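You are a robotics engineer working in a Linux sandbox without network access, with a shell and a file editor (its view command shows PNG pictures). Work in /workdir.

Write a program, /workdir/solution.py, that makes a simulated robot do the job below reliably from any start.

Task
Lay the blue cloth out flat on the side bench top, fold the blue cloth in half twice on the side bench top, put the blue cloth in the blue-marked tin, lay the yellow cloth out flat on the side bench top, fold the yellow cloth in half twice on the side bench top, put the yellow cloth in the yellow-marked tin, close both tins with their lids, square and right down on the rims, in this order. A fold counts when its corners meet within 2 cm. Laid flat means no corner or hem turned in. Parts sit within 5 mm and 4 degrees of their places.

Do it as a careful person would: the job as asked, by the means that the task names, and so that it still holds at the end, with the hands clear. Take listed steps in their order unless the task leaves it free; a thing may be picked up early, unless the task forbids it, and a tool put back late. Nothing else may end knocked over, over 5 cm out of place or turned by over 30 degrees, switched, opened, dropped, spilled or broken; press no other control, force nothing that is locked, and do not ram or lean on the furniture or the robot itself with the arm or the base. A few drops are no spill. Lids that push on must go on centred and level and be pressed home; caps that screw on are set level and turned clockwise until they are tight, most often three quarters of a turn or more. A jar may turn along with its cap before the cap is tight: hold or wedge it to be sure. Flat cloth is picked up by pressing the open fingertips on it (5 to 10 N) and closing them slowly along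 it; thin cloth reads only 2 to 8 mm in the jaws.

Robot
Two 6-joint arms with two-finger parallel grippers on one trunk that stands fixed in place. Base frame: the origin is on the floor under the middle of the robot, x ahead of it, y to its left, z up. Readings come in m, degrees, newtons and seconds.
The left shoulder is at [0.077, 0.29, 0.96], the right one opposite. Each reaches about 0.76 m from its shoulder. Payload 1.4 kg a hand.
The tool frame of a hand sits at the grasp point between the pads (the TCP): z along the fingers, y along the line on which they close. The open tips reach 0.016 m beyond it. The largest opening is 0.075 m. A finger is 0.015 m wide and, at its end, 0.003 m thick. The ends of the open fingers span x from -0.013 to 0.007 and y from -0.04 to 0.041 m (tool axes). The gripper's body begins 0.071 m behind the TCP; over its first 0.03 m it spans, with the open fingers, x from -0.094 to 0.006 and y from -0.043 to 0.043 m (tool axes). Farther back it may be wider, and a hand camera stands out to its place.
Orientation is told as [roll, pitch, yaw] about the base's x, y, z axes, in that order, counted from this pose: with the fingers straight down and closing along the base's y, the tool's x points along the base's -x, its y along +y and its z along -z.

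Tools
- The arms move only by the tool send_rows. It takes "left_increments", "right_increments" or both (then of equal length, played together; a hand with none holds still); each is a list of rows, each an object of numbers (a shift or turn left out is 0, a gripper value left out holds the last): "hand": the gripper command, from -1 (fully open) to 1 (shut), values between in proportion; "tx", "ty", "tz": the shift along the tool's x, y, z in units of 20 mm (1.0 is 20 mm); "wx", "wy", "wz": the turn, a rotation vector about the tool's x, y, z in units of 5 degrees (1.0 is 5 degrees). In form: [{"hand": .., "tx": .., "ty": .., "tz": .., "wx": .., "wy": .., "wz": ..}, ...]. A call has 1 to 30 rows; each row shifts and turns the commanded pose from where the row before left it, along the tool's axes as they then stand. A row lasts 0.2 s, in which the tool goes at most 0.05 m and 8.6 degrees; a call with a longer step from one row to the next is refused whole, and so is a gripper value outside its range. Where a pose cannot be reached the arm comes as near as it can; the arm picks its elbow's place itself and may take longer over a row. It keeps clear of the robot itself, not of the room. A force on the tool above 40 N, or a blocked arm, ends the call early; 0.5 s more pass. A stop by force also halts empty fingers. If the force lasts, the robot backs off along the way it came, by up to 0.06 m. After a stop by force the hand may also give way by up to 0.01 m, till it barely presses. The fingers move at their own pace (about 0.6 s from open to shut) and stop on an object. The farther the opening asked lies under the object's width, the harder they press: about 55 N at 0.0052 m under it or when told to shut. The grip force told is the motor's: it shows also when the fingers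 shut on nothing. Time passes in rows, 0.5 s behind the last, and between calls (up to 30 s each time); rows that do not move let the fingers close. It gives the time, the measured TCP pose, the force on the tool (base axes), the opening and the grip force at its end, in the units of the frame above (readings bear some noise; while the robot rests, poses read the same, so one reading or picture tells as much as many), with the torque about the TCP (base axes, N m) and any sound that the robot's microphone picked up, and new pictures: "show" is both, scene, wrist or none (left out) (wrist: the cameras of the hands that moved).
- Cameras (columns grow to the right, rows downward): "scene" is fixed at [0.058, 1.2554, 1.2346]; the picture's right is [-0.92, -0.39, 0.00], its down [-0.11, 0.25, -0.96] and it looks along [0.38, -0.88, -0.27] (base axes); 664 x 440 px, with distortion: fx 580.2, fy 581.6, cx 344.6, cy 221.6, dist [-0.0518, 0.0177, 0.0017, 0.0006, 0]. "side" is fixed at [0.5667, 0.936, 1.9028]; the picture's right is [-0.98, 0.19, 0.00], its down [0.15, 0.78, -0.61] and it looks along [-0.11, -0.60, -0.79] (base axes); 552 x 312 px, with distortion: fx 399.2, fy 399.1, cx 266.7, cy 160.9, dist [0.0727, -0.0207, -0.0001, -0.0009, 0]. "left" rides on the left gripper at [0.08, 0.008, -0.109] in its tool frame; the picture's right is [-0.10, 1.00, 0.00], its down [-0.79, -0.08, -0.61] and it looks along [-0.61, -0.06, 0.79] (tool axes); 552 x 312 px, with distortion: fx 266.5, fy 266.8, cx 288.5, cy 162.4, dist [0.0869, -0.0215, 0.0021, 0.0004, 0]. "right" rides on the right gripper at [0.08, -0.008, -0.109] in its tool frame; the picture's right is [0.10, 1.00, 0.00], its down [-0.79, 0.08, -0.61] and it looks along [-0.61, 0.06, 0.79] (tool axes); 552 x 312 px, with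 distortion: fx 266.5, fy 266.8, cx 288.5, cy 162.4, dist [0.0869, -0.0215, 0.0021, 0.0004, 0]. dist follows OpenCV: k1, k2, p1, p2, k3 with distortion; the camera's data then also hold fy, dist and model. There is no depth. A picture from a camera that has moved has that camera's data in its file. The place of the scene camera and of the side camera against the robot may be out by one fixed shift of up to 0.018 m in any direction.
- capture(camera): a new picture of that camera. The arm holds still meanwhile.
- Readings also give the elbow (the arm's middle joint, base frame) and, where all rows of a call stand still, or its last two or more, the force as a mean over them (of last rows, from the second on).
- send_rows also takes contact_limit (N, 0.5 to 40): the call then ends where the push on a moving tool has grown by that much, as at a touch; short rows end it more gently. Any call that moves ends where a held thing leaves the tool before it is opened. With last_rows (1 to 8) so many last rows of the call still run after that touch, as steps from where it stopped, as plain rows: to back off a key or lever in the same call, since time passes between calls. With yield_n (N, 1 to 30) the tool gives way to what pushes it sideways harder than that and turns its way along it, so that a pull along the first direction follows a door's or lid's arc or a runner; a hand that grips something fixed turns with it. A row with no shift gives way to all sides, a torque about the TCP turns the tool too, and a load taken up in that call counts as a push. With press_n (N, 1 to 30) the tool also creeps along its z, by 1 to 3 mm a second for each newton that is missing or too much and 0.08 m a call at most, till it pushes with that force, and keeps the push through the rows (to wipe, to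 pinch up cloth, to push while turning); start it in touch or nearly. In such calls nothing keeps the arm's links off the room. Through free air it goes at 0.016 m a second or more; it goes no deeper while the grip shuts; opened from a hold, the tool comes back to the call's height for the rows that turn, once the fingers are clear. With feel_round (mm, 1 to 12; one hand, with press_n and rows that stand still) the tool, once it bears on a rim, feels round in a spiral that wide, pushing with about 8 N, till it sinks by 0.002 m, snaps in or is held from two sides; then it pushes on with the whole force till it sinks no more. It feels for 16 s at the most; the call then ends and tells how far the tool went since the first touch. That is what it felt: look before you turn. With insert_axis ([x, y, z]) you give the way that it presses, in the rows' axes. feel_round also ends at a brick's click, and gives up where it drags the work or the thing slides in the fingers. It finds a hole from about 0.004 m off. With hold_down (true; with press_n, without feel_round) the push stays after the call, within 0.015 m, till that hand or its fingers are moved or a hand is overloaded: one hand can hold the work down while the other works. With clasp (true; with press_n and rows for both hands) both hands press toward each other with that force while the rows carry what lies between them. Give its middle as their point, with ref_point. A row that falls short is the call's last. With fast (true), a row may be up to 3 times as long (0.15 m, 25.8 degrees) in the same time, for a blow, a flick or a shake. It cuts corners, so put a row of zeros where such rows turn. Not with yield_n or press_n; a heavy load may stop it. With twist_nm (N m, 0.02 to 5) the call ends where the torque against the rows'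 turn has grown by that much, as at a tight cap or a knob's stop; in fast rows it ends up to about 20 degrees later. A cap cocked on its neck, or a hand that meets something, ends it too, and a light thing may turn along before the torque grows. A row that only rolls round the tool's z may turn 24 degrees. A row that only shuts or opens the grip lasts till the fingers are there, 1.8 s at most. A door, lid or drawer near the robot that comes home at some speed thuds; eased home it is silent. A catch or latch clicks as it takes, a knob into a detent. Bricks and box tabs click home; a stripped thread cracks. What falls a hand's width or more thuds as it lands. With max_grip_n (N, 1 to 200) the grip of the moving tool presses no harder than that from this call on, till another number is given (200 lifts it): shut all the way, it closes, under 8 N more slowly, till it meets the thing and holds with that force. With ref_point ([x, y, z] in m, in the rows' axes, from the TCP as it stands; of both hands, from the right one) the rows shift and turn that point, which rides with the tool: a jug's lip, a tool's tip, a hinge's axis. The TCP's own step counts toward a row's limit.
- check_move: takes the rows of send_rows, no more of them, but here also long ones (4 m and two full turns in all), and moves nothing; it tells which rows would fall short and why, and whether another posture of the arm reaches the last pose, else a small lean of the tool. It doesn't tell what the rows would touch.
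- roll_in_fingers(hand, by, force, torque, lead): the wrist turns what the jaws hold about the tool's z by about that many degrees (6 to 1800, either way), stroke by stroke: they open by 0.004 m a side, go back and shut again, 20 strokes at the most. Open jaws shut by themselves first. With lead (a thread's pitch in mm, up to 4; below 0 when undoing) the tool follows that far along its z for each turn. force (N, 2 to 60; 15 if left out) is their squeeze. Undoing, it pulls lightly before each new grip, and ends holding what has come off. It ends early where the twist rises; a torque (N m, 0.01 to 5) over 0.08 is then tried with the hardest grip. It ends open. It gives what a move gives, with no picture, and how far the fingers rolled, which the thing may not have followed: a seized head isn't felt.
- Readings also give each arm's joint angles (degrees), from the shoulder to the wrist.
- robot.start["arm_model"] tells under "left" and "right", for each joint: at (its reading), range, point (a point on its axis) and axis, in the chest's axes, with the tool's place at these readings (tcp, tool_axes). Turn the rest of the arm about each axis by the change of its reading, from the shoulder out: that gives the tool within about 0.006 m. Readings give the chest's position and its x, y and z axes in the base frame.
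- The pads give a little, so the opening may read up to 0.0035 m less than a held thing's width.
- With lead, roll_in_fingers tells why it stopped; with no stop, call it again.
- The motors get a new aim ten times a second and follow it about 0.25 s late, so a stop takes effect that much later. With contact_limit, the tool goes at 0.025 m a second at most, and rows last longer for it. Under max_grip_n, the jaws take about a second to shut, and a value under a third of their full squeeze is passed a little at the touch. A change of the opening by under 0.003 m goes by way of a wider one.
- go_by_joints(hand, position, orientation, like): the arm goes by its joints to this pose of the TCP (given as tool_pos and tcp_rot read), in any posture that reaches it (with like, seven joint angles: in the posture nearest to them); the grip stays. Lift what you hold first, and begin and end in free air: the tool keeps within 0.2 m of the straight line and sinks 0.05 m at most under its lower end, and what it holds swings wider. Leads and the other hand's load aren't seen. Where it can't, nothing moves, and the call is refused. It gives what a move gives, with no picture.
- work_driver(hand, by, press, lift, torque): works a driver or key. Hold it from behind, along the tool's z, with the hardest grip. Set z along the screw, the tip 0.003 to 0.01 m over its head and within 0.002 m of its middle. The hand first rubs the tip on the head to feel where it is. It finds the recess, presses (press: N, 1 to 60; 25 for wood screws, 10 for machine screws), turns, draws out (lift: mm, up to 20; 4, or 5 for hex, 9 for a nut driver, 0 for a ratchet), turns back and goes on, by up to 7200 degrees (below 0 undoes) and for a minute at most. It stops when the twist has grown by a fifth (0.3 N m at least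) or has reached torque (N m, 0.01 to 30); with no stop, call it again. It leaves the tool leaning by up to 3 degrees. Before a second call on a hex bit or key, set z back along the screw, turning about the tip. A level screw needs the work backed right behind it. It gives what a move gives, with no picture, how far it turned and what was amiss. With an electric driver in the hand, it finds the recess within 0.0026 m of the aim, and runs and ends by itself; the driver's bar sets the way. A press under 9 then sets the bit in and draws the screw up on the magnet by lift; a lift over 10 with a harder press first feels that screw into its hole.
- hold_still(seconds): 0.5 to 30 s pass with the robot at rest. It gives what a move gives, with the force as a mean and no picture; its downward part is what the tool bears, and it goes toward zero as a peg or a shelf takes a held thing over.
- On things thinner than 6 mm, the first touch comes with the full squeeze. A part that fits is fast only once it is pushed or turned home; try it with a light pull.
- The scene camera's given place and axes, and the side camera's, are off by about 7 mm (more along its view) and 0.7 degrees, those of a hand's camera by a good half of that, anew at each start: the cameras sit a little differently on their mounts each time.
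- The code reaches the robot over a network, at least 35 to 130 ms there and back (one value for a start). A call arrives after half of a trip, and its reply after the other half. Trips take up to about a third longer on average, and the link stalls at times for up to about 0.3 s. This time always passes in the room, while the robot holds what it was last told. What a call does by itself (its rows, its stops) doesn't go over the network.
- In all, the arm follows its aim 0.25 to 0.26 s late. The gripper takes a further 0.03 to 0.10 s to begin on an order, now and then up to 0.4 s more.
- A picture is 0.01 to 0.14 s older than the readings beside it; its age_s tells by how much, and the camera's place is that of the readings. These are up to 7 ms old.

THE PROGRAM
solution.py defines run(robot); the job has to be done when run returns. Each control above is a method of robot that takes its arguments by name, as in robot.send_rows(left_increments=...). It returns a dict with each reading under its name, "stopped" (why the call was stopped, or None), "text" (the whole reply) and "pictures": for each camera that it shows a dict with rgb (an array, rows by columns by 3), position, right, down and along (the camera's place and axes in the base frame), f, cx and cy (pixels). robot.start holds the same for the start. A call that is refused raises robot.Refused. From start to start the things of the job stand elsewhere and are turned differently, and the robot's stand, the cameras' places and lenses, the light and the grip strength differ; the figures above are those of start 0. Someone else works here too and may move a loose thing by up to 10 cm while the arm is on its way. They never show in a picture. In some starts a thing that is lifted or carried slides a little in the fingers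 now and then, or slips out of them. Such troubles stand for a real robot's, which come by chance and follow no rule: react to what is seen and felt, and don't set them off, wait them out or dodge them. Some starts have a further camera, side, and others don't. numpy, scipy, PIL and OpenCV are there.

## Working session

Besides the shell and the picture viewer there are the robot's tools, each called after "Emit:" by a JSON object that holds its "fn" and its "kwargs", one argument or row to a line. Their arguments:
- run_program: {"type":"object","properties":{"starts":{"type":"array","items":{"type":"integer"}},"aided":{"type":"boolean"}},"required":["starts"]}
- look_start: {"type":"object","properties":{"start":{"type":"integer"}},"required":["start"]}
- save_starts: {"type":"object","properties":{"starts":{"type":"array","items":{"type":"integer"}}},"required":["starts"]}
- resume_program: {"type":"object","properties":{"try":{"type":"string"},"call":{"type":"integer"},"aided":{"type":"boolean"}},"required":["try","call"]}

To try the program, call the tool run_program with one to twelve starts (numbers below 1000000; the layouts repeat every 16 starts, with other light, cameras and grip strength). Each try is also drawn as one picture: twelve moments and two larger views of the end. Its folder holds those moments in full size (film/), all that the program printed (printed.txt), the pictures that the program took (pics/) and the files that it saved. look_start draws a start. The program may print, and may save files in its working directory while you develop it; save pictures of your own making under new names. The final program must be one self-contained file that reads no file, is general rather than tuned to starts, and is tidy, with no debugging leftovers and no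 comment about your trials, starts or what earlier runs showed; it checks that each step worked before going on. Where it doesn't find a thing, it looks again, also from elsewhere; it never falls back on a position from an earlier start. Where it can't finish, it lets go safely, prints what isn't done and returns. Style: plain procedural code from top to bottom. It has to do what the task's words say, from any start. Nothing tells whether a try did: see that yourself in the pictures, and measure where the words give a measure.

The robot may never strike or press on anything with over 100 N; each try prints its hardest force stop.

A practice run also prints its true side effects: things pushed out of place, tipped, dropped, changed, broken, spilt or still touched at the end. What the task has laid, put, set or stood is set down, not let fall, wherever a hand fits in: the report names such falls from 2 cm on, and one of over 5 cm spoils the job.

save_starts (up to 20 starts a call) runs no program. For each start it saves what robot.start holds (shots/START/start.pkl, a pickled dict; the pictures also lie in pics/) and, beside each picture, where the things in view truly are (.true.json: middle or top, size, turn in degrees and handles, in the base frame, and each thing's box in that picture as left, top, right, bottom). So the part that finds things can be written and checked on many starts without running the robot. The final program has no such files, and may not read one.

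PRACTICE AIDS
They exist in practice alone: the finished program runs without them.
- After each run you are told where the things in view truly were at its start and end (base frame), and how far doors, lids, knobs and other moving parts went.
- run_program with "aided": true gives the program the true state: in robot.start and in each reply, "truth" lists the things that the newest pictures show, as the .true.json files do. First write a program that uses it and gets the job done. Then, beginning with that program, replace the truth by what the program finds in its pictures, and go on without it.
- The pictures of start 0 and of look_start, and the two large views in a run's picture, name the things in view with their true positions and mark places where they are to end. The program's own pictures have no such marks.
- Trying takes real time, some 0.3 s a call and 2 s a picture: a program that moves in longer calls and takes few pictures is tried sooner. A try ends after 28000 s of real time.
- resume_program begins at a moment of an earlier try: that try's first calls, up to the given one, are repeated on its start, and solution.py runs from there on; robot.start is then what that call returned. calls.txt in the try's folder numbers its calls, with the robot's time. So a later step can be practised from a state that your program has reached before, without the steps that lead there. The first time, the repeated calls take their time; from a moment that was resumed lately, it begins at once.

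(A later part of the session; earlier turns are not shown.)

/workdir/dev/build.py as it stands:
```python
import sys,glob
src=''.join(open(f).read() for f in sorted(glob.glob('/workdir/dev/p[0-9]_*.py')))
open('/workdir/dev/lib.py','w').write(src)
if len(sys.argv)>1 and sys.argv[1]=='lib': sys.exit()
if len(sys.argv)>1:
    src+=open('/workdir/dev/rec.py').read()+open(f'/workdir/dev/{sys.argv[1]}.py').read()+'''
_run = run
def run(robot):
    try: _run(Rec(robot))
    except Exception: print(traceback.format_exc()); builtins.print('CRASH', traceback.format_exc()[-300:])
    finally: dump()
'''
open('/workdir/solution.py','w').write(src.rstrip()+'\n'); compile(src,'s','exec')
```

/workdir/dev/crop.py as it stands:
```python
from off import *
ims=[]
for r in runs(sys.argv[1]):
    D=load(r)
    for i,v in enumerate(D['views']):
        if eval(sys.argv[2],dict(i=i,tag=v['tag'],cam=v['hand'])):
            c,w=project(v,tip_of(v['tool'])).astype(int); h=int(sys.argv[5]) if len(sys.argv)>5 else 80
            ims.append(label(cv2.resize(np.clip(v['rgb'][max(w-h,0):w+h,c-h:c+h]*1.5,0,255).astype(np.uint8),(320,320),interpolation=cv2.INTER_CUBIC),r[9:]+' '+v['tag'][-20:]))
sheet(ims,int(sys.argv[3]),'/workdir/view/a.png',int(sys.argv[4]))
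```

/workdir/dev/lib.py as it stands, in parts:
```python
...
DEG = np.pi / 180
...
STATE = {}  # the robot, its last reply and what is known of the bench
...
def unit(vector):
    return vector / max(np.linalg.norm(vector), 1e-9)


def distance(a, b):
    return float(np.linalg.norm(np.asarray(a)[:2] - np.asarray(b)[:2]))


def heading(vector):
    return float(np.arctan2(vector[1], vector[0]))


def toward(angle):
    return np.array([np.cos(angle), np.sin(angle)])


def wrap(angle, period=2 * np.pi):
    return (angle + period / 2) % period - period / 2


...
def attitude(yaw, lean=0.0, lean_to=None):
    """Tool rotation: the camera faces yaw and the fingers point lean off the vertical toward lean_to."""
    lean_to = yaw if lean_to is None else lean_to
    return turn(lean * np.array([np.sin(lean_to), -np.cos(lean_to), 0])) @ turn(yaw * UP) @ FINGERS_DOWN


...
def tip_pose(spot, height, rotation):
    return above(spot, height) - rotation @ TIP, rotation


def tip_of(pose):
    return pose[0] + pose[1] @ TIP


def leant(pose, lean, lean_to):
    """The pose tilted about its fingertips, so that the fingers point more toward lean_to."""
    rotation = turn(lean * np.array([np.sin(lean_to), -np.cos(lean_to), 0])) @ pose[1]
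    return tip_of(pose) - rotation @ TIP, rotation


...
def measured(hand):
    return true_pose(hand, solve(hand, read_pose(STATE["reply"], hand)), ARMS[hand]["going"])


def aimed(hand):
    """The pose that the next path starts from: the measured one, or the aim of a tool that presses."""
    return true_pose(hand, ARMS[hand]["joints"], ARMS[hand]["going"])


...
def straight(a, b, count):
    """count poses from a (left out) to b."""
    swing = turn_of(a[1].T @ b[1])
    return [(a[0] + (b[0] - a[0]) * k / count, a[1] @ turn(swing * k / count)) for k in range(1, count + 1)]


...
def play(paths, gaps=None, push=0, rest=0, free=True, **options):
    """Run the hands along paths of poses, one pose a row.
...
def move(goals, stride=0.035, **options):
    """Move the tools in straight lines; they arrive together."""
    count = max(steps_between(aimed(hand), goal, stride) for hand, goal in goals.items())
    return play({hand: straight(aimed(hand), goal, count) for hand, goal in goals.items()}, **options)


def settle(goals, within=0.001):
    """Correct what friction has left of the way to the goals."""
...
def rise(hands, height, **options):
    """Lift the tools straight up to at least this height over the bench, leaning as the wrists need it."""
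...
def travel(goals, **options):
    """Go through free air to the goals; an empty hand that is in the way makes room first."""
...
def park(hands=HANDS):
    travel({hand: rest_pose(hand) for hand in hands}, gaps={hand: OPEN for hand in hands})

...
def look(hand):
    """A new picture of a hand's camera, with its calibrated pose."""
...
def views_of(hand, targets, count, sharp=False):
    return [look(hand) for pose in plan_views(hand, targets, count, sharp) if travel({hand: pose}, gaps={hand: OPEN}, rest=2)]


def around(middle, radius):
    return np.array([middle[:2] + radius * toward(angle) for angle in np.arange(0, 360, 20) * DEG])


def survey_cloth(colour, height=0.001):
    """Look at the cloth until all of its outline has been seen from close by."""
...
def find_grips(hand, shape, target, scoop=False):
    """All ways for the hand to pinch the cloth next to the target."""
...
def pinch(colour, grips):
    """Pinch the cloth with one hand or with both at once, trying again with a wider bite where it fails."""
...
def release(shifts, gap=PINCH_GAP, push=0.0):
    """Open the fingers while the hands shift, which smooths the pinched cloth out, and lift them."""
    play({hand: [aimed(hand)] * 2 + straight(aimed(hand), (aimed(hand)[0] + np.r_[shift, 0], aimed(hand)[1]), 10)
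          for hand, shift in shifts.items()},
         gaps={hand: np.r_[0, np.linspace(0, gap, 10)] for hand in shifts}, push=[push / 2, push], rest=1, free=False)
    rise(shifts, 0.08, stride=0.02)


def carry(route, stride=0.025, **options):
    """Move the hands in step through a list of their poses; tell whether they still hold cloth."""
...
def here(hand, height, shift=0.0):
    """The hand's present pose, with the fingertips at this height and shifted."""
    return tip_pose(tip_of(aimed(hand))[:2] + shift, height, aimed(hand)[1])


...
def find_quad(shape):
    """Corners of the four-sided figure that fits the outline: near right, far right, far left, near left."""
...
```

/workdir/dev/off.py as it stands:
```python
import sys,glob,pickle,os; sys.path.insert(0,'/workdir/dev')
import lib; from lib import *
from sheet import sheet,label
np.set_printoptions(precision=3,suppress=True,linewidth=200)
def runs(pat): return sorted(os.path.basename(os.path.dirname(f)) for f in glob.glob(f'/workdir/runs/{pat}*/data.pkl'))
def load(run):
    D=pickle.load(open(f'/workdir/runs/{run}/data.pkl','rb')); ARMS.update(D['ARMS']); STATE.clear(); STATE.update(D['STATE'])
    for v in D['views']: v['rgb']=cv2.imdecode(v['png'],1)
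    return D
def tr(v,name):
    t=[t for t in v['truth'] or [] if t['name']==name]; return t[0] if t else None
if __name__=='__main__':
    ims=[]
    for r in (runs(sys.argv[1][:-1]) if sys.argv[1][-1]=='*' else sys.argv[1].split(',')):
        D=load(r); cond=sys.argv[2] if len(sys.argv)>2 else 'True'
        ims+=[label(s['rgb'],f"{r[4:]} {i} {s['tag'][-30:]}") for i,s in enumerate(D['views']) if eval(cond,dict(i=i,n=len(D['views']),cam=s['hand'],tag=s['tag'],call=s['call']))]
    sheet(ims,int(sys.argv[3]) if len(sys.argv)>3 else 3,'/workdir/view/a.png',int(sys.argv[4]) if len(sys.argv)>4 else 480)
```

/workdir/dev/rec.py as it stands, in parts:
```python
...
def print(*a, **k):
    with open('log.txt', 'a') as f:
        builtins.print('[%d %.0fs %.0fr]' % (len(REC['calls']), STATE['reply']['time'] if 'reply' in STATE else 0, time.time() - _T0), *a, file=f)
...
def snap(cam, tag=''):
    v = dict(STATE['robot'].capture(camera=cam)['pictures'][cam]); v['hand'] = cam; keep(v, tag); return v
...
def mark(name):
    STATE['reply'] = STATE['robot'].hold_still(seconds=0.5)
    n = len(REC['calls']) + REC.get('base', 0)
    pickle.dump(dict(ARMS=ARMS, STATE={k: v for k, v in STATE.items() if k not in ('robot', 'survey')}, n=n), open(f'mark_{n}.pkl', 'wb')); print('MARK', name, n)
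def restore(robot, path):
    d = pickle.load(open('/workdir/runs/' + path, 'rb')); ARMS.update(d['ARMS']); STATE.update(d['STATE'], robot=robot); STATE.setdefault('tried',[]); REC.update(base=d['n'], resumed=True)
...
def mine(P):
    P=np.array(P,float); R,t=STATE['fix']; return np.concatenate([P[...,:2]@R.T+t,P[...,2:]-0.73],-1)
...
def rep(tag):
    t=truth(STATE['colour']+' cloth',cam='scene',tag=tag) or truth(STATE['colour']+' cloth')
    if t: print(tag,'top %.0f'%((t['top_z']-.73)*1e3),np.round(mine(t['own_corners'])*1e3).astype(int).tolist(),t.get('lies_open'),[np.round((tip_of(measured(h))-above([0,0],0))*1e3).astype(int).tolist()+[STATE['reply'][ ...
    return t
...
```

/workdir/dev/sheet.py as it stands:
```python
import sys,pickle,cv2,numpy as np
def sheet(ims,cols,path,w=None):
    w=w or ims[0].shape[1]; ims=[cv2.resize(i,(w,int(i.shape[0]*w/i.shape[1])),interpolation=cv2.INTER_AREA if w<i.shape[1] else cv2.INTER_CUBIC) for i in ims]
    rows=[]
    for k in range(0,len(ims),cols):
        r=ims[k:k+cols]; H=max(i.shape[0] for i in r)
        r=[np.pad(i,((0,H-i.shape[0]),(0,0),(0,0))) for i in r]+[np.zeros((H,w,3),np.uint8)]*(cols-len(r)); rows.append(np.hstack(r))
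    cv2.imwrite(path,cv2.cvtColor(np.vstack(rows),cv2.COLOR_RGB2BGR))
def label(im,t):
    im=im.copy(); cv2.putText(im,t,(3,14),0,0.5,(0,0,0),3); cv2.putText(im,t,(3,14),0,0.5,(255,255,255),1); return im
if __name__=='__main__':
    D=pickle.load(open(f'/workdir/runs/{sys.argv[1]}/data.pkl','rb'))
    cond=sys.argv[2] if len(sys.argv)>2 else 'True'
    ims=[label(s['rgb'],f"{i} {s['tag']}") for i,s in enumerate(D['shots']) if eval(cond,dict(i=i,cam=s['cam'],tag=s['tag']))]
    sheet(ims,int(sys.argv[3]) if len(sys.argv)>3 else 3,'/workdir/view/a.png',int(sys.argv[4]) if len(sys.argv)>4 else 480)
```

View /workdir/view/a.png

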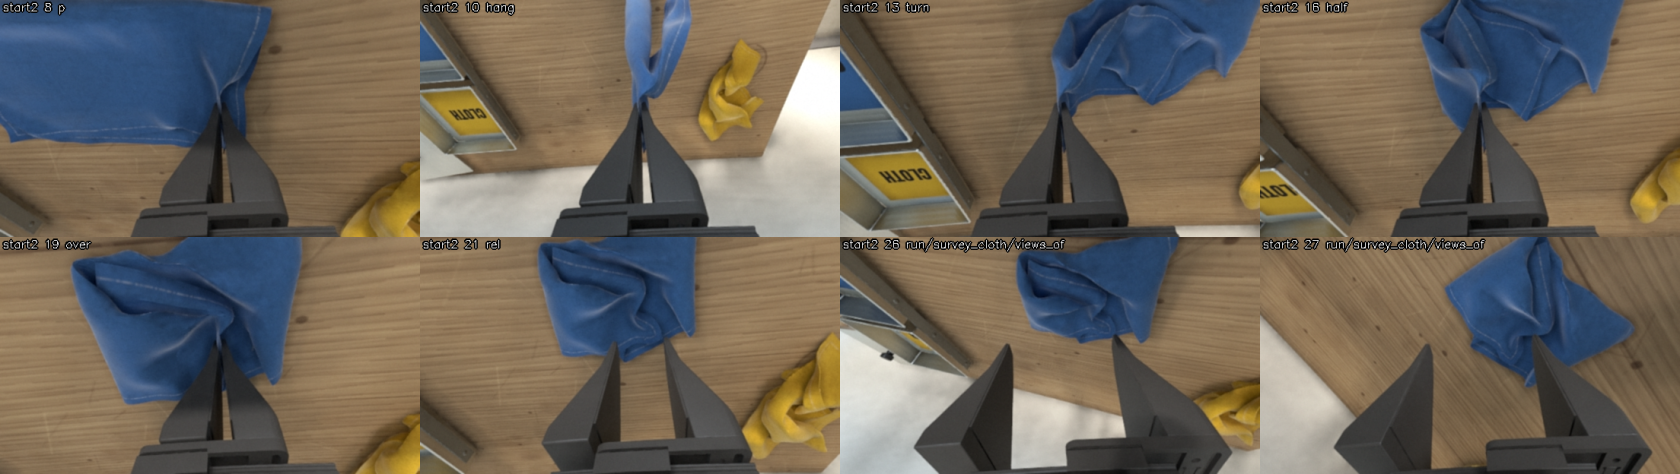

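```bash
cd /workdir
cat > dev/x_one.py <<'E'

def run(robot):
    restore(robot,'019_start2/mark_248.pkl'); colour='blue'
    shape=survey_cloth(colour); rep('once'); quad=find_quad(shape)
    target=(quad[0]+quad[1])/2; hand='left'
    grip=min(find_grips(hand,shape,target,True),key=lambda g:abs(wrap(g['yaw']-heading(quad[1]-quad[0]))))
    print(pinch(colour,{hand:grip})); rep('pinched'); look(hand,'p'); mark('p')
    R=attitude(0); x=shape['middle'][0]; y=shape['middle'][1]-0.07
    P=lambda dy,h:{hand:tip_pose([x,y-dy],h,R)}
    carry([{hand:here(hand,0.05)},P(0.0,0.17),P(0.045,0.25)],rest=3); rep('hang'); look(hand,'hang'); snap('side','hang')
    carry([P(0.04,0.215),P(0,0.19),P(-0.105,0.09)],stride=0.016,rest=2); rep('turn'); look(hand,'turn'); snap('side','turn')
    carry([P(-0.05,0.07)],stride=0.016,rest=2); t=rep('half'); look(hand,'half'); snap('side','half')
    c=mine(t['own_corners']); low=c[np.argsort(c[:,2])[:2],:2].mean(0); dy=y-low[1]-0.012
    carry([P(dy+0.01,0.04),P(dy+0.008,0.02),P(dy,0.003)],stride=0.01); rep('over'); look(hand,'over')
    release({hand:np.array([0,-0.008])},push=2); rep('rel'); look(hand,'rel'); snap('side','rel')
    shape=survey_cloth(colour); mark('fold2')
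E
python3 dev/build.py x_one
```

```text
(no output)
```

Emit:
{"fn": "resume_program", "kwargs": {
  "try": "019_start2",
  "call": 248,
  "aided": true
}}

```text
start 2: the program ran to its end; ended at 517 s after 55 calls; force stops 0; side effects: none; picture: runs/028_start2/film.png
truly, at the start (base frame, m): blue cloth middle [0.307, 0.226, 0.745], its own corners [[0.269, 0.335, 0.731], [0.321, 0.257, 0.731], [0.359, 0.08, 0.731], [0.24, 0.247, 0.733]], 42% lying open; side bench top top [0.484, -0.04, 0.73], turned -90.0 degrees; blue-marked tin top [0.354, -0.22, 0.733], turned -90.0 degrees; yellow cloth middle [0.537, 0.342, 0.744], its own corners [[0.426, 0.349, 0.731], [0.479, 0.336, 0.731], [0.64, 0.364, 0.731], [0.564, 0.425, 0.731]], 31% lying open; yellow-marked tin top [0.536, -0.22, 0.733], turned -90.0 degrees; square tin lid middle [0.396, -0.425, 0.747], turned -178.0 degrees; square tin lid middle [0.645, -0.42, 0.747], turned 7.0 degrees; strapped tin pair middle [0.445, -0.22, 0.75], turned -90.0 degrees
truly, at the end (base frame, m): blue cloth middle [0.384, 0.041, 0.736], its own corners [[0.468, 0.003, 0.731], [0.428, -0.005, 0.736], [0.436, -0.007, 0.738], [0.426, -0.019, 0.732]], 29% lying open; side bench top top [0.484, -0.04, 0.73], turned -90.0 degrees; blue-marked tin top [0.354, -0.22, 0.733], turned -90.0 degrees; yellow cloth middle [0.537, 0.342, 0.744], its own corners [[0.426, 0.349, 0.731], [0.479, 0.336, 0.731], [0.64, 0.364, 0.731], [0.564, 0.425, 0.731]], 31% lying open; yellow-marked tin top [0.536, -0.22, 0.733], turned -90.0 degrees; square tin lid middle [0.396, -0.425, 0.747], turned -178.0 degrees; square tin lid middle [0.645, -0.42, 0.747], turned 7.0 degrees; strapped tin pair middle [0.445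, -0.22, 0.75], turned -90.0 degrees
```

```bash
cd /workdir; dev/L 028 . 230; python3 dev/off.py 028_start2 "cam=='left' and ('/' not in tag or i>n-3)" 4 420
```

```text
== 028_start2
[11] once top 16 [[424, 206, 6], [411, -26, 2], [423, -39, 11], [444, 191, 5]] 0.51 []
[20] pinch left [ 0.37 -0.04] yaw -3 lean 0 corner 1 off 36 F 5 gap 2.3
[21] True
[22] pinched top 38 [[429, 195, 4], [400, -21, 15], [411, -26, 16], [449, 180, 1]] 0.44 [[369, -14, 15, 0.0023]]
[26] hang top 279 [[470, 9, 59], [405, -32, 260], [414, -39, 263], [423, -17, 43]] 0.09 [[377, -32, 253, 0.0023]]
[30] turn top 117 [[458, 3, 1], [403, 109, 91], [413, 104, 89], [415, -17, 1]] 0.34 [[373, 112, 92, 0.0023]]
[34] half top 94 [[458, 3, 1], [403, 55, 71], [413, 48, 67], [415, -17, 1]] 0.31 [[372, 59, 71, 0.0023]]
[38] over top 34 [[458, 3, 1], [406, -1, 12], [417, 0, 15], [415, -17, 4]] 0.28 [[375, 5, 7, 0.0023]]
[42] rel top 33 [[459, 6, 1], [419, -2, 6], [427, -4, 8], [417, -16, 2]] 0.29 []
```

View /workdir/view/a.png

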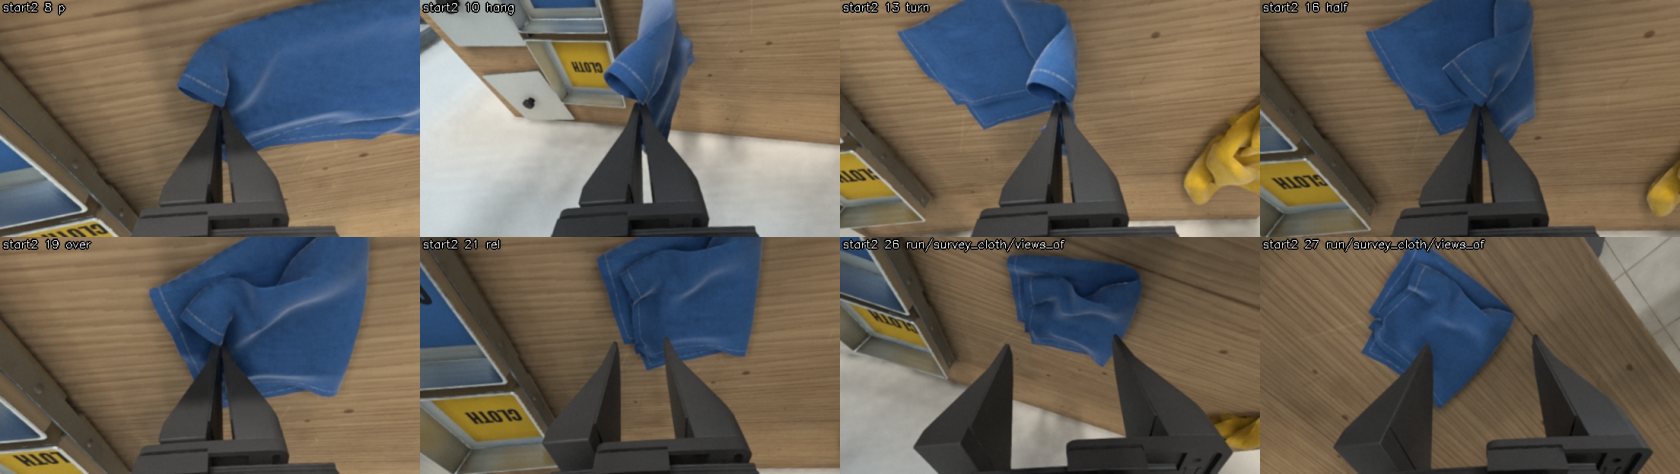

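```bash
cd /workdir; ls runs/028_start2/*.pkl
cat > dev/x_two.py <<'E'

def run(robot):
    restore(robot,'028_start2/mark_271.pkl'); colour='blue'; hand='left'
    t=rep('p'); a=tip_of(measured(hand))[:2]; b=np.array([0.392,0.19]); o=unit(b-a); L=distance(a,b)
    P=lambda s,h,roll:{hand:leant(tip_pose(a+o*s,h,attitude(heading(o)-np.pi/2)),roll*DEG,heading(-o))}
    carry([P(0.02,0.045,0),P(0.06,0.08,10),P(L/2,0.1,20)],stride=0.012,rest=2); rep('top'); look(hand,'top')
    carry([P(L-0.06,0.085,35),P(L-0.025,0.055,45)],stride=0.012,rest=2); rep('down'); look(hand,'down')
    carry([P(L-0.005,0.025,45),P(L,0.008,45)],stride=0.012,rest=2); rep('over'); look(hand,'over')
    play({hand:[aimed(hand)]*4},{hand:0.02},free=False); look(hand,'open')
    carry([P(L+0.02,0.03,45),P(L,0.07,0)],stride=0.012,rest=2); rep('rel'); look(hand,'rel')
    shape=survey_cloth(colour); mark('fold2')
E
python3 dev/build.py x_two
```

```text
runs/028_start2/data.pkl
runs/028_start2/mark_272.pkl
runs/028_start2/mark_303.pkl
```

Emit:
{"fn": "resume_program", "kwargs": {
  "try": "028_start2",
  "call": 271,
  "aided": true
}}

```text
start 2: the program ran to its end; ended at 477 s after 0 calls; force stops 0; side effects: blue polisher is still touched; picture: runs/029_start2/film.png
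truly, at the start (base frame, m): blue cloth middle [0.307, 0.226, 0.745], its own corners [[0.269, 0.335, 0.731], [0.321, 0.257, 0.731], [0.359, 0.08, 0.731], [0.24, 0.247, 0.733]], 42% lying open; side bench top top [0.484, -0.04, 0.73], turned -90.0 degrees; blue-marked tin top [0.354, -0.22, 0.733], turned -90.0 degrees; yellow cloth middle [0.537, 0.342, 0.744], its own corners [[0.426, 0.349, 0.731], [0.479, 0.336, 0.731], [0.64, 0.364, 0.731], [0.564, 0.425, 0.731]], 31% lying open; yellow-marked tin top [0.536, -0.22, 0.733], turned -90.0 degrees; square tin lid middle [0.396, -0.425, 0.747], turned -178.0 degrees; square tin lid middle [0.645, -0.42, 0.747], turned 7.0 degrees; strapped tin pair middle [0.445, -0.22, 0.75], turned -90.0 degrees
truly, at the end (base frame, m): blue cloth middle [0.386, 0.075, 0.737], its own corners [[0.438, 0.192, 0.734], [0.409, -0.024, 0.745], [0.42, -0.029, 0.746], [0.458, 0.177, 0.732]], 44% lying open; side bench top top [0.484, -0.04, 0.73], turned -90.0 degrees; blue-marked tin top [0.354, -0.22, 0.733], turned -90.0 degrees; yellow cloth middle [0.537, 0.342, 0.744], its own corners [[0.426, 0.349, 0.731], [0.479, 0.336, 0.731], [0.64, 0.364, 0.731], [0.564, 0.425, 0.731]], 31% lying open; yellow-marked tin top [0.536, -0.22, 0.733], turned -90.0 degrees; square tin lid middle [0.396, -0.425, 0.747], turned -178.0 degrees; square tin lid middle [0.645, -0.42, 0.747], turned 7.0 degrees; strapped tin pair middle [0.445, -0.22, 0.75], turned -90.0 degrees
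CRASH  + path, 'rb')); ARMS.update(d['ARMS']); STATE.update(d['STATE'], robot=robot); STATE.setdefault('tried',[]); REC.update(base=d['n'], resumed=True)
                    ~~~~^^^^^^^^^^^^^^^^^^^^^^^^^^^^^^^
FileNotFoundError: [Errno 2] No such file or directory: '/workdir/runs/028_start2/mark_271.pkl'
```

```bash
cd /workdir; dev/L 029 . 230; python3 dev/off.py 029_start2 "cam=='left' and ('/' not in tag or i>n-4)" 4 420
```

```text
== 029_start2
[0] Traceback (most recent call last):
 File "solution.py", line 1448, in run
 try: _run(Rec(robot))
 ~~~~^^^^^^^^^^^^
 File "solution.py", line 1436, in run
 restore(robot,'028_start2/mark_271.pkl'); colour='blue'; hand='left'
 ~~~~~~~^^^^^^^^^^^^^^^^^^^^^^^^^^^^^^^^^
 File "solution.py", line 1405, in restore
 d = pickle.load(open('/workdir/runs/' + path, 'rb')); ARMS.update(d['ARMS']); STATE.update(d['STATE'], robot=robot); STATE.setdefault('tried',[]); REC.update(base=d['n'], resumed=True)
 ~~~~^^^^^^^^^^^^^^^^^^^^^^^^^^^^^^^
FileNotFoundError: [Errno 2] No such file or directory: '/workdir/runs/028_start2/mark_271.pkl'Traceback (most recent call last):
  File "/workdir/dev/off.py", line 17, in <module>
    sheet(ims,int(sys.argv[3]) if len(sys.argv)>3 else 3,'/workdir/view/a.png',int(sys.argv[4]) if len(sys.argv)>4 else 480)
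    ~~~~~^^^^^^^^^^^^^^^^^^^^^^^^^^^^^^^^^^^^^^^^^^^^^^^^^^^^^^^^^^^^^^^^^^^^^^^^^^^^^^^^^^^^^^^^^^^^^^^^^^^^^^^^^^^^^^^^^^^
  File "/workdir/dev/sheet.py", line 8, in sheet
    cv2.imwrite(path,cv2.cvtColor(np.vstack(rows),cv2.COLOR_RGB2BGR))
                                  ~~~~~~~~~^^^^^^
    return _nx.concatenate(arrs, 0, dtype=dtype, casting=casting)
           ~~~~~~~~~~~~~~~^^^^^^^^^^^^^^^^^^^^^^^^^^^^^^^^^^^^^^^
ValueError: need at least one array to concatenate
```

View /workdir/view/a.png

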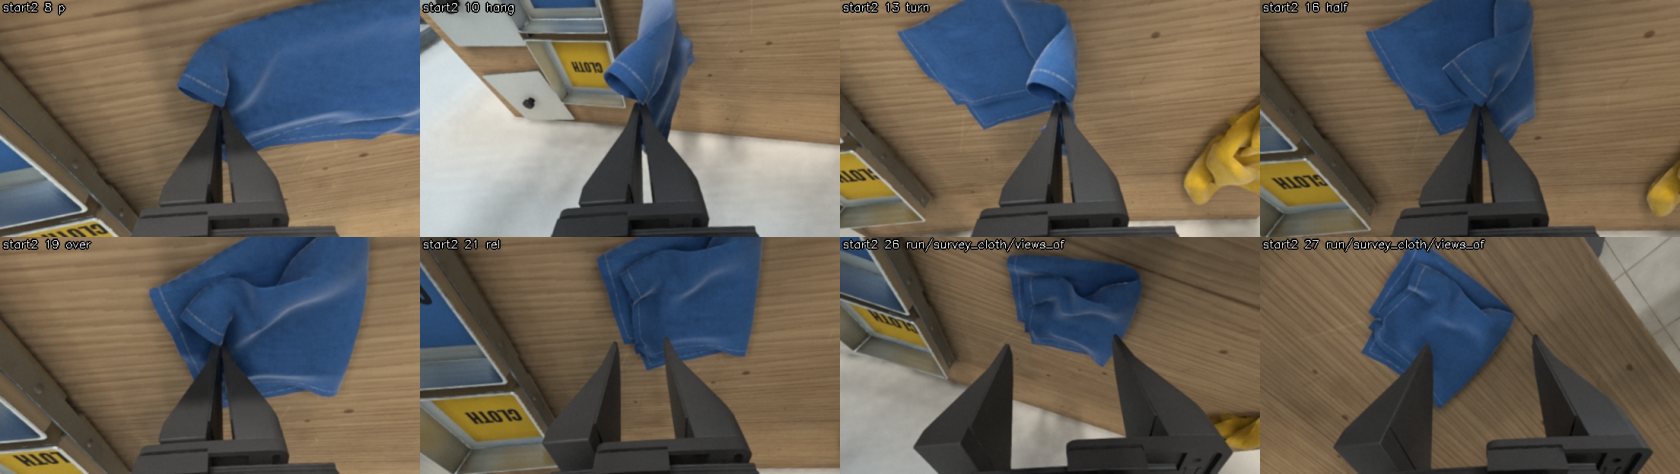

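```bash
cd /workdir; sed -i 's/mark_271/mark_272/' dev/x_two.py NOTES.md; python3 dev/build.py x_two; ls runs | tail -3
```

```text
027_start2
028_start2
029_start2
```

Emit:
{"fn": "resume_program", "kwargs": {
  "try": "028_start2",
  "call": 272,
  "aided": true
}}

```text
start 2: the program ran to its end; ended at 508 s after 26 calls; force stops 0; side effects: none; picture: runs/030_start2/film.png
truly, at the start (base frame, m): blue cloth middle [0.307, 0.226, 0.745], its own corners [[0.269, 0.335, 0.731], [0.321, 0.257, 0.731], [0.359, 0.08, 0.731], [0.24, 0.247, 0.733]], 42% lying open; side bench top top [0.484, -0.04, 0.73], turned -90.0 degrees; blue-marked tin top [0.354, -0.22, 0.733], turned -90.0 degrees; yellow cloth middle [0.537, 0.342, 0.744], its own corners [[0.426, 0.349, 0.731], [0.479, 0.336, 0.731], [0.64, 0.364, 0.731], [0.564, 0.425, 0.731]], 31% lying open; yellow-marked tin top [0.536, -0.22, 0.733], turned -90.0 degrees; square tin lid middle [0.396, -0.425, 0.747], turned -178.0 degrees; square tin lid middle [0.645, -0.42, 0.747], turned 7.0 degrees; strapped tin pair middle [0.445, -0.22, 0.75], turned -90.0 degrees
truly, at the end (base frame, m): blue cloth middle [0.396, 0.154, 0.736], its own corners [[0.441, 0.206, 0.731], [0.445, 0.211, 0.751], [0.454, 0.199, 0.739], [0.459, 0.18, 0.731]], 28% lying open; side bench top top [0.484, -0.04, 0.73], turned -90.0 degrees; blue-marked tin top [0.354, -0.22, 0.733], turned -90.0 degrees; yellow cloth middle [0.537, 0.342, 0.744], its own corners [[0.426, 0.349, 0.731], [0.479, 0.336, 0.731], [0.64, 0.364, 0.731], [0.564, 0.425, 0.731]], 31% lying open; yellow-marked tin top [0.536, -0.22, 0.733], turned -90.0 degrees; square tin lid middle [0.396, -0.425, 0.747], turned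 -178.0 degrees; square tin lid middle [0.645, -0.42, 0.747], turned 7.0 degrees; strapped tin pair middle [0.445, -0.22, 0.75], turned -90.0 degrees
```

```bash
cd /workdir; R=$(ls runs | tail -1); dev/L $R . 230; python3 dev/off.py $R "cam=='left' and ('/' not in tag or i>n-4)" 4 420
```

```text
== 030_start2
[1] p top 38 [[429, 195, 4], [400, -21, 15], [411, -26, 16], [449, 180, 1]] 0.44 [[369, -14, 15, 0.0023]]
[3] top top 125 [[430, 202, 1], [412, 87, 100], [420, 78, 103], [449, 181, 1]] 0.27 [[382, 91, 99, 0.0023]]
[6] down top 77 [[430, 205, 1], [420, 161, 62], [429, 156, 60], [449, 181, 1]] 0.24 [[390, 168, 54, 0.0023]]
[9] over top 31 [[431, 208, 2], [421, 184, 20], [423, 172, 23], [450, 182, 1]] 0.25 [[393, 191, 9, 0.0023]]
[14] rel top 24 [[431, 209, 1], [435, 214, 21], [445, 202, 9], [450, 183, 1]] 0.28 []
```

View /workdir/view/a.png

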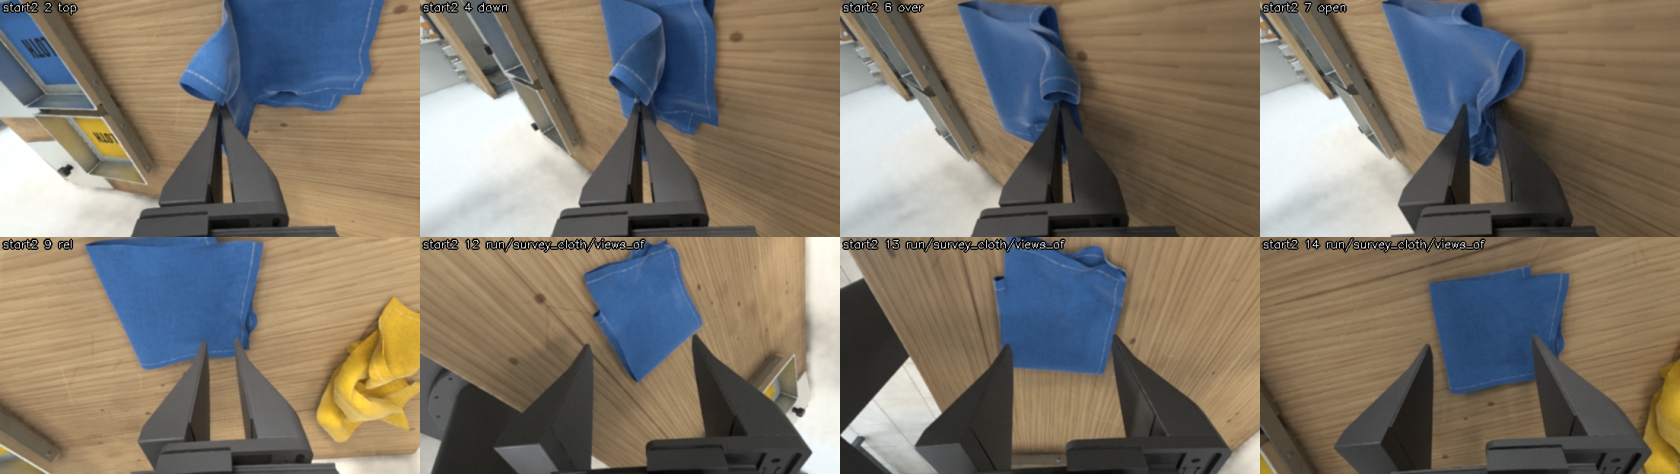

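```bash
cd /workdir; ls runs/030_start2/*.pkl
cat > dev/x_tin.py <<'E'

def run(robot):
    restore(robot,'030_start2/mark_298.pkl'); colour='blue'; hand='right'
    shape=survey_cloth(colour,0.003); quad=find_quad(shape); print(np.round(quad*1e3).tolist()); park(['left'])
    target=(quad[0]+quad[1])/2
    grip=min(find_grips(hand,shape,target,True),key=lambda g:abs(wrap(g['yaw']-heading(quad[1]-quad[0]))))
    print(pinch(colour,{hand:grip})); rep('pinched'); look(hand,'p'); mark('p')
    tin=STATE['tins'][colour]; R=attitude(0); print(tin)
    P=lambda dy,h:{hand:tip_pose(tin+[0,dy],h,R)}
    carry([{hand:here(hand,0.08,[0,0.02])},{hand:here(hand,0.17,[0,0.03])},P(0.02,0.17)],stride=0.02,rest=3); rep('hang'); look(hand,'hang'); snap('side','hang')
    carry([P(0.025,0.11),P(0.02,0.09)],stride=0.016,rest=2); rep('touch'); look(hand,'touch')
    carry([P(-0.01,0.06),P(-0.04,0.02),P(-0.043,0.006)],stride=0.012,rest=2); rep('in'); look(hand,'in')
    release({hand:np.array([0,-0.008])},gap=0.03); rep('rel'); look(hand,'rel'); snap('side','rel')
    views_of(hand,around(tin,0.08),2); park(); mark('in')
E
python3 dev/build.py x_tin
```

```text
runs/030_start2/data.pkl
runs/030_start2/mark_298.pkl
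```

Emit:
{"fn": "resume_program", "kwargs": {
  "try": "030_start2",
  "call": 298,
  "aided": true
}}

```text
start 2: the program ran to its end; ended at 581 s after 43 calls; force stops 0; side effects: none; picture: runs/031_start2/film.png
truly, at the start (base frame, m): blue cloth middle [0.307, 0.226, 0.745], its own corners [[0.269, 0.335, 0.731], [0.321, 0.257, 0.731], [0.359, 0.08, 0.731], [0.24, 0.247, 0.733]], 42% lying open; side bench top top [0.484, -0.04, 0.73], turned -90.0 degrees; blue-marked tin top [0.354, -0.22, 0.733], turned -90.0 degrees; yellow cloth middle [0.537, 0.342, 0.744], its own corners [[0.426, 0.349, 0.731], [0.479, 0.336, 0.731], [0.64, 0.364, 0.731], [0.564, 0.425, 0.731]], 31% lying open; yellow-marked tin top [0.536, -0.22, 0.733], turned -90.0 degrees; square tin lid middle [0.396, -0.425, 0.747], turned -178.0 degrees; square tin lid middle [0.645, -0.42, 0.747], turned 7.0 degrees; strapped tin pair middle [0.445, -0.22, 0.75], turned -90.0 degrees
truly, at the end (base frame, m): blue cloth middle [0.349, -0.239, 0.749], its own corners [[0.294, -0.23, 0.735], [0.301, -0.211, 0.735], [0.414, -0.187, 0.735], [0.397, -0.2, 0.735]], 23% lying open; side bench top top [0.484, -0.04, 0.73], turned -90.0 degrees; blue-marked tin top [0.354, -0.22, 0.733], turned -90.0 degrees; yellow cloth middle [0.537, 0.342, 0.744], its own corners [[0.426, 0.349, 0.731], [0.479, 0.336, 0.731], [0.64, 0.364, 0.731], [0.564, 0.425, 0.731]], 31% lying open; yellow-marked tin top [0.536, -0.22, 0.733], turned -90.0 degrees; square tin lid middle [0.396, -0.425, 0.747], turned -178.0 degrees; square tin lid middle [0.645, -0.42, 0.747], turned 7.0 degrees; strapped tin pair middle [0.445, -0.22, 0.75], turned -90.0 degrees
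```

```bash
cd /workdir; R=$(ls runs | tail -1); dev/L $R . 230; python3 dev/off.py $R "cam in('right','side')" 4 420
```

```text
== 031_start2
[10] [[316.0, 95.0], [446.0, 84.0], [449.0, 211.0], [339.0, 231.0]]
[18] pinch right [0.38 0.09] yaw -9 lean 18 corner 3 off 116 F 12 gap 1.8
[19] True
[20] pinched top 38 [[434, 218, 1], [435, 216, 21], [461, 197, 1], [452, 194, 1]] 0.26 [[382, 117, 7, 0.0018]]
[22] [ 0.346 -0.217]
[24] hang top 189 [[285, -217, 5], [293, -187, 18], [405, -199, 91], [391, -208, 67]] 0.18 [[350, -195, 174, 0.0018]]
[28] touch top 106 [[285, -216, 5], [295, -189, 13], [405, -205, 8], [384, -196, 5]] 0.19 [[350, -193, 90, 0.0018]]
[31] in top 53 [[288, -219, 5], [297, -202, 6], [405, -193, 5], [384, -203, 4]] 0.21 [[350, -257, 10, 0.0018]]
[35] rel top 56 [[286, -227, 5], [293, -208, 5], [406, -184, 5], [389, -197, 5]] 0.23 []
```

View /workdir/view/a.png

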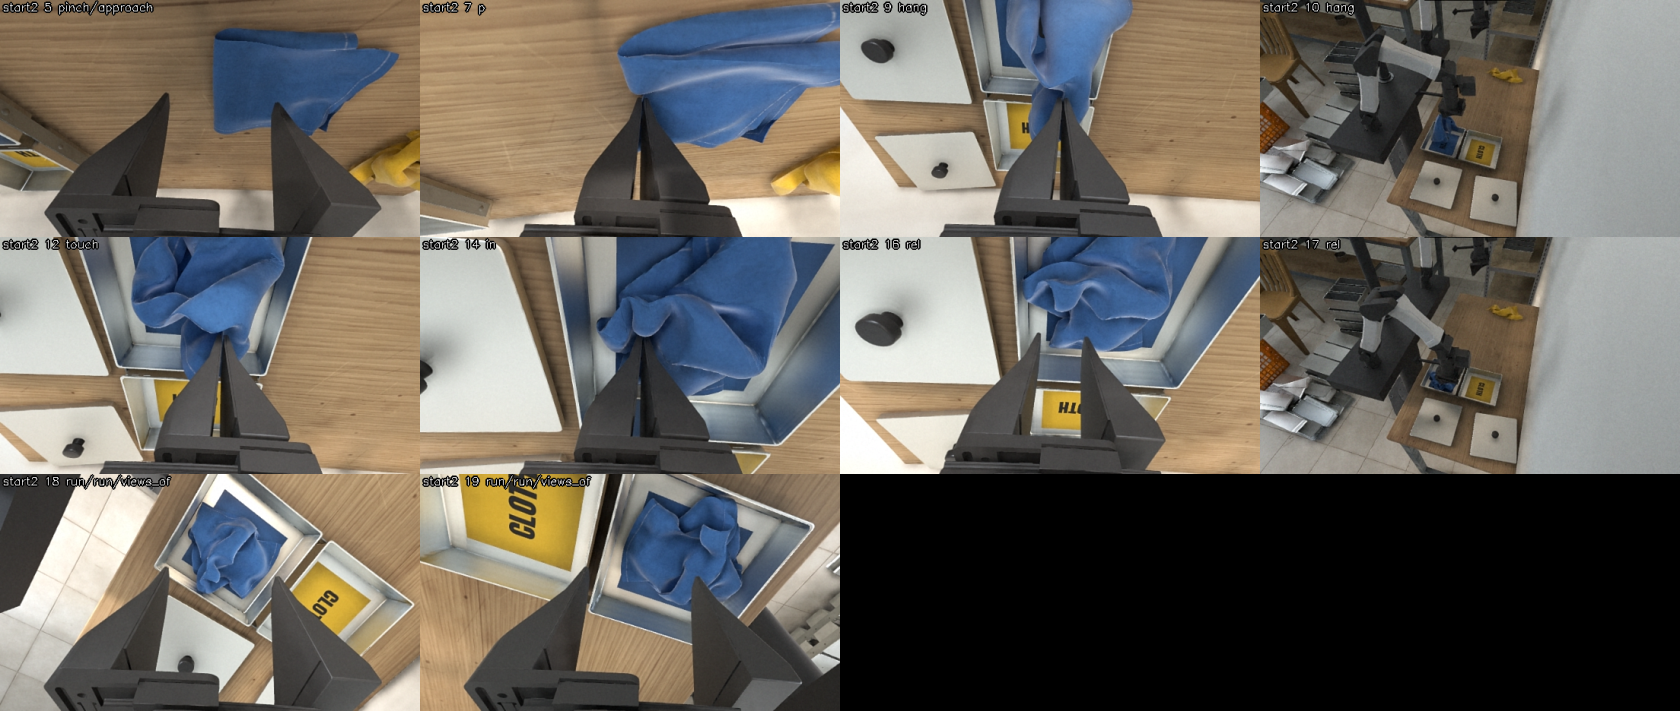

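```bash
cd /workdir
cat > dev/x_scoop.py <<'E'

def trial(name,hand,edge,outward,yaw,depth,out,follow,stack,push,rows=2):
    o=toward(outward*DEG); outer,inner=edge+o*out,edge-o*depth; gap=depth+out; mid=(outer+inner)/2
    R=attitude(yaw*DEG); n=int(gap/0.0034)
    def P(f,h=0):
        t=min(np.arctan2(stack,gap*(1-f)),18*DEG)
        return leant(tip_pose(mid+(inner-mid)*follow*f,h+np.sin(t)*gap*(1-f)/2,R),t,heading(-o))
    travel({hand:P(0,0.08)},gaps={hand:gap}); move({hand:P(0,0.025)},stride=.015,rest=2); settle({hand:P(0,0.025)},0.002)
    play({hand:straight(aimed(hand),P(0),6)+[P(0)]*2},push=[0]*6+[push/2,push],free=False); look(hand,name)
    log=[]
    for part in np.array_split(np.arange(1,n+1),4):
        F=np.repeat(part/n,rows)
        for _ in range(3):
            if play({hand:[P(f) for f in F]},{hand:gap*(1-F)},push=push,free=False,rest=1): break
            F=F[-1:].repeat(3)
        r=STATE['reply']; m=measured(hand); log.append('g%.1f F%.0f z%.1f t%.1f'%(r[hand+'_finger_gap']*1e3,r[hand+'_contact_force'][2],(tip_of(m)[2]-STATE['bench_z'])*1e3,np.arcsin(m[1][:2,2]@-o)/DEG)); look(hand,name)
    move({hand:here(hand,0.04)},stride=.01,rest=2); look(hand,name); print(name,log,'lifted',STATE['reply'][hand+'_finger_gap']); rep('up')
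    move({hand:P(1)},stride=.01,free=False)
    F=np.r_[1,np.linspace(1,0,n+1)]; play({hand:[P(f,0.003) for f in F]},{hand:gap*(1-F)},free=False); rise([hand],0.05); look(hand,name); rep('down')
def run(robot):
    restore(robot,'030_start2/mark_298.pkl'); colour='blue'
    q=np.array([[316.0, 95.0], [446.0, 84.0], [449.0, 211.0], [339.0, 231.0]])/1e3
    trial('A','left',(q[1]+q[2])/2,0,-90,.032,.008,1,.0035,9)
    trial('B','left',(q[0]+q[1])/2,-90,0,.032,.008,1,.0035,9)
    trial('C','left',(q[0]+q[3])/2,180,-90,.032,.008,1,.0035,9)
    trial('D','left',(q[2]+q[3])/2,90,0,.036,.008,1,.0035,9)
E
python3 dev/build.py x_scoop
```

```text
(no output)
```

Emit:
{"fn": "resume_program", "kwargs": {
  "try": "030_start2",
  "call": 298,
  "aided": true
}}

```text
start 2: the program ran to its end; ended at 622 s after 95 calls; force stops 1, the hardest at 40 N; side effects: none; picture: runs/032_start2/film.png
truly, at the start (base frame, m): blue cloth middle [0.307, 0.226, 0.745], its own corners [[0.269, 0.335, 0.731], [0.321, 0.257, 0.731], [0.359, 0.08, 0.731], [0.24, 0.247, 0.733]], 42% lying open; side bench top top [0.484, -0.04, 0.73], turned -90.0 degrees; blue-marked tin top [0.354, -0.22, 0.733], turned -90.0 degrees; yellow cloth middle [0.537, 0.342, 0.744], its own corners [[0.426, 0.349, 0.731], [0.479, 0.336, 0.731], [0.64, 0.364, 0.731], [0.564, 0.425, 0.731]], 31% lying open; yellow-marked tin top [0.536, -0.22, 0.733], turned -90.0 degrees; square tin lid middle [0.396, -0.425, 0.747], turned -178.0 degrees; square tin lid middle [0.645, -0.42, 0.747], turned 7.0 degrees; strapped tin pair middle [0.445, -0.22, 0.75], turned -90.0 degrees
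truly, at the end (base frame, m): blue cloth middle [0.393, 0.153, 0.737], its own corners [[0.439, 0.198, 0.731], [0.433, 0.217, 0.742], [0.447, 0.213, 0.738], [0.453, 0.183, 0.731]], 25% lying open; side bench top top [0.484, -0.04, 0.73], turned -90.0 degrees; blue-marked tin top [0.354, -0.22, 0.733], turned -90.0 degrees; yellow cloth middle [0.537, 0.342, 0.744], its own corners [[0.426, 0.349, 0.731], [0.479, 0.336, 0.731], [0.64, 0.364, 0.731], [0.564, 0.425, 0.731]], 31% lying open; yellow-marked tin top [0.536, -0.22, 0.733], turned -90.0 degrees; square tin lid middle [0.396, -0.425, 0.747], turned -178.0 degrees; square tin lid middle [0.645, -0.42, 0.747], turned 7.0 degrees; strapped tin pair middle [0.445, -0.22, 0.75], turned -90.0 degrees
```

```bash
cd /workdir; R=$(ls runs | tail -1); dev/L $R . 200; python3 dev/crop.py $R "len(tag)==1" 7 250 100
```

```text
== 032_start2
[10] move cut short: stopped in row 7 (left hand): the held thing left the tool
[16] A ['g29.1 F12 z-0.6 t6.2', 'g16.4 F9 z-0.3 t9.4', 'g7.8 F8 z-0.2 t15.2', 'g3.6 F9 z-0.3 t14.7'] lifted 0.0036
[17] up top 62 [[431, 201, 29], [429, 209, 49], [442, 187, 44], [440, 172, 35]] 0.23 [[413, 148, 36, 0.0036]]
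[19] move cut short: stopped in row 8 (left hand): the force on the tool passed its limit at 40 N (the readings are from after the stop)
[22] down top 28 [[422, 208, 1], [435, 215, 18], [441, 198, 6], [437, 184, 1]] 0.27 []
[40] B ['g27.8 F7 z0.6 t5.6', 'g21.3 F8 z1.0 t9.4', 'g6.8 F11 z0.3 t14.5', 'g1.8 F6 z-0.1 t15.1'] lifted 0.0018
[41] up top 55 [[424, 223, 0], [436, 225, 19], [446, 215, 4], [439, 201, 1]] 0.25 [[380, 121, 41, 0.0018]]
[46] down top 27 [[424, 223, 1], [439, 235, 15], [447, 221, 2], [439, 202, 1]] 0.27 []
[63] C ['g32.5 F8 z1.9 t4.7', 'g17.7 F13 z2.0 t6.8', 'g7.3 F21 z1.9 t14.7', 'g2.3 F14 z1.3 t16.4'] lifted 0.0023
[64] up top 68 [[429, 222, 1], [429, 241, 14], [438, 227, 3], [453, 203, 1]] 0.23 [[363, 165, 43, 0.0023]]
[69] down top 29 [[427, 220, 1], [429, 238, 17], [438, 225, 4], [442, 203, 1]] 0.26 []
[82] move cut short: stopped in row 7 (left hand): the held thing left the tool
[83] move cut short: stopped in row 3 (left hand): the held thing left the tool
[89] D ['g35.4 F16 z2.2 t4.7', 'g21.3 F12 z2.3 t7.6', 'g10.4 F16 z2.0 t15.0', 'g2.3 F15 z1.3 t15.5'] lifted 0.0023
[90] up top 55 [[429, 198, 1], [419, 211, 37], [435, 203, 38], [443, 185, 1]] 0.24 [[392, 185, 36, 0.0023]]
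[95] down top 25 [[430, 201, 1], [423, 220, 12], [437, 216, 8], [444, 186, 1]] 0.25 []
```

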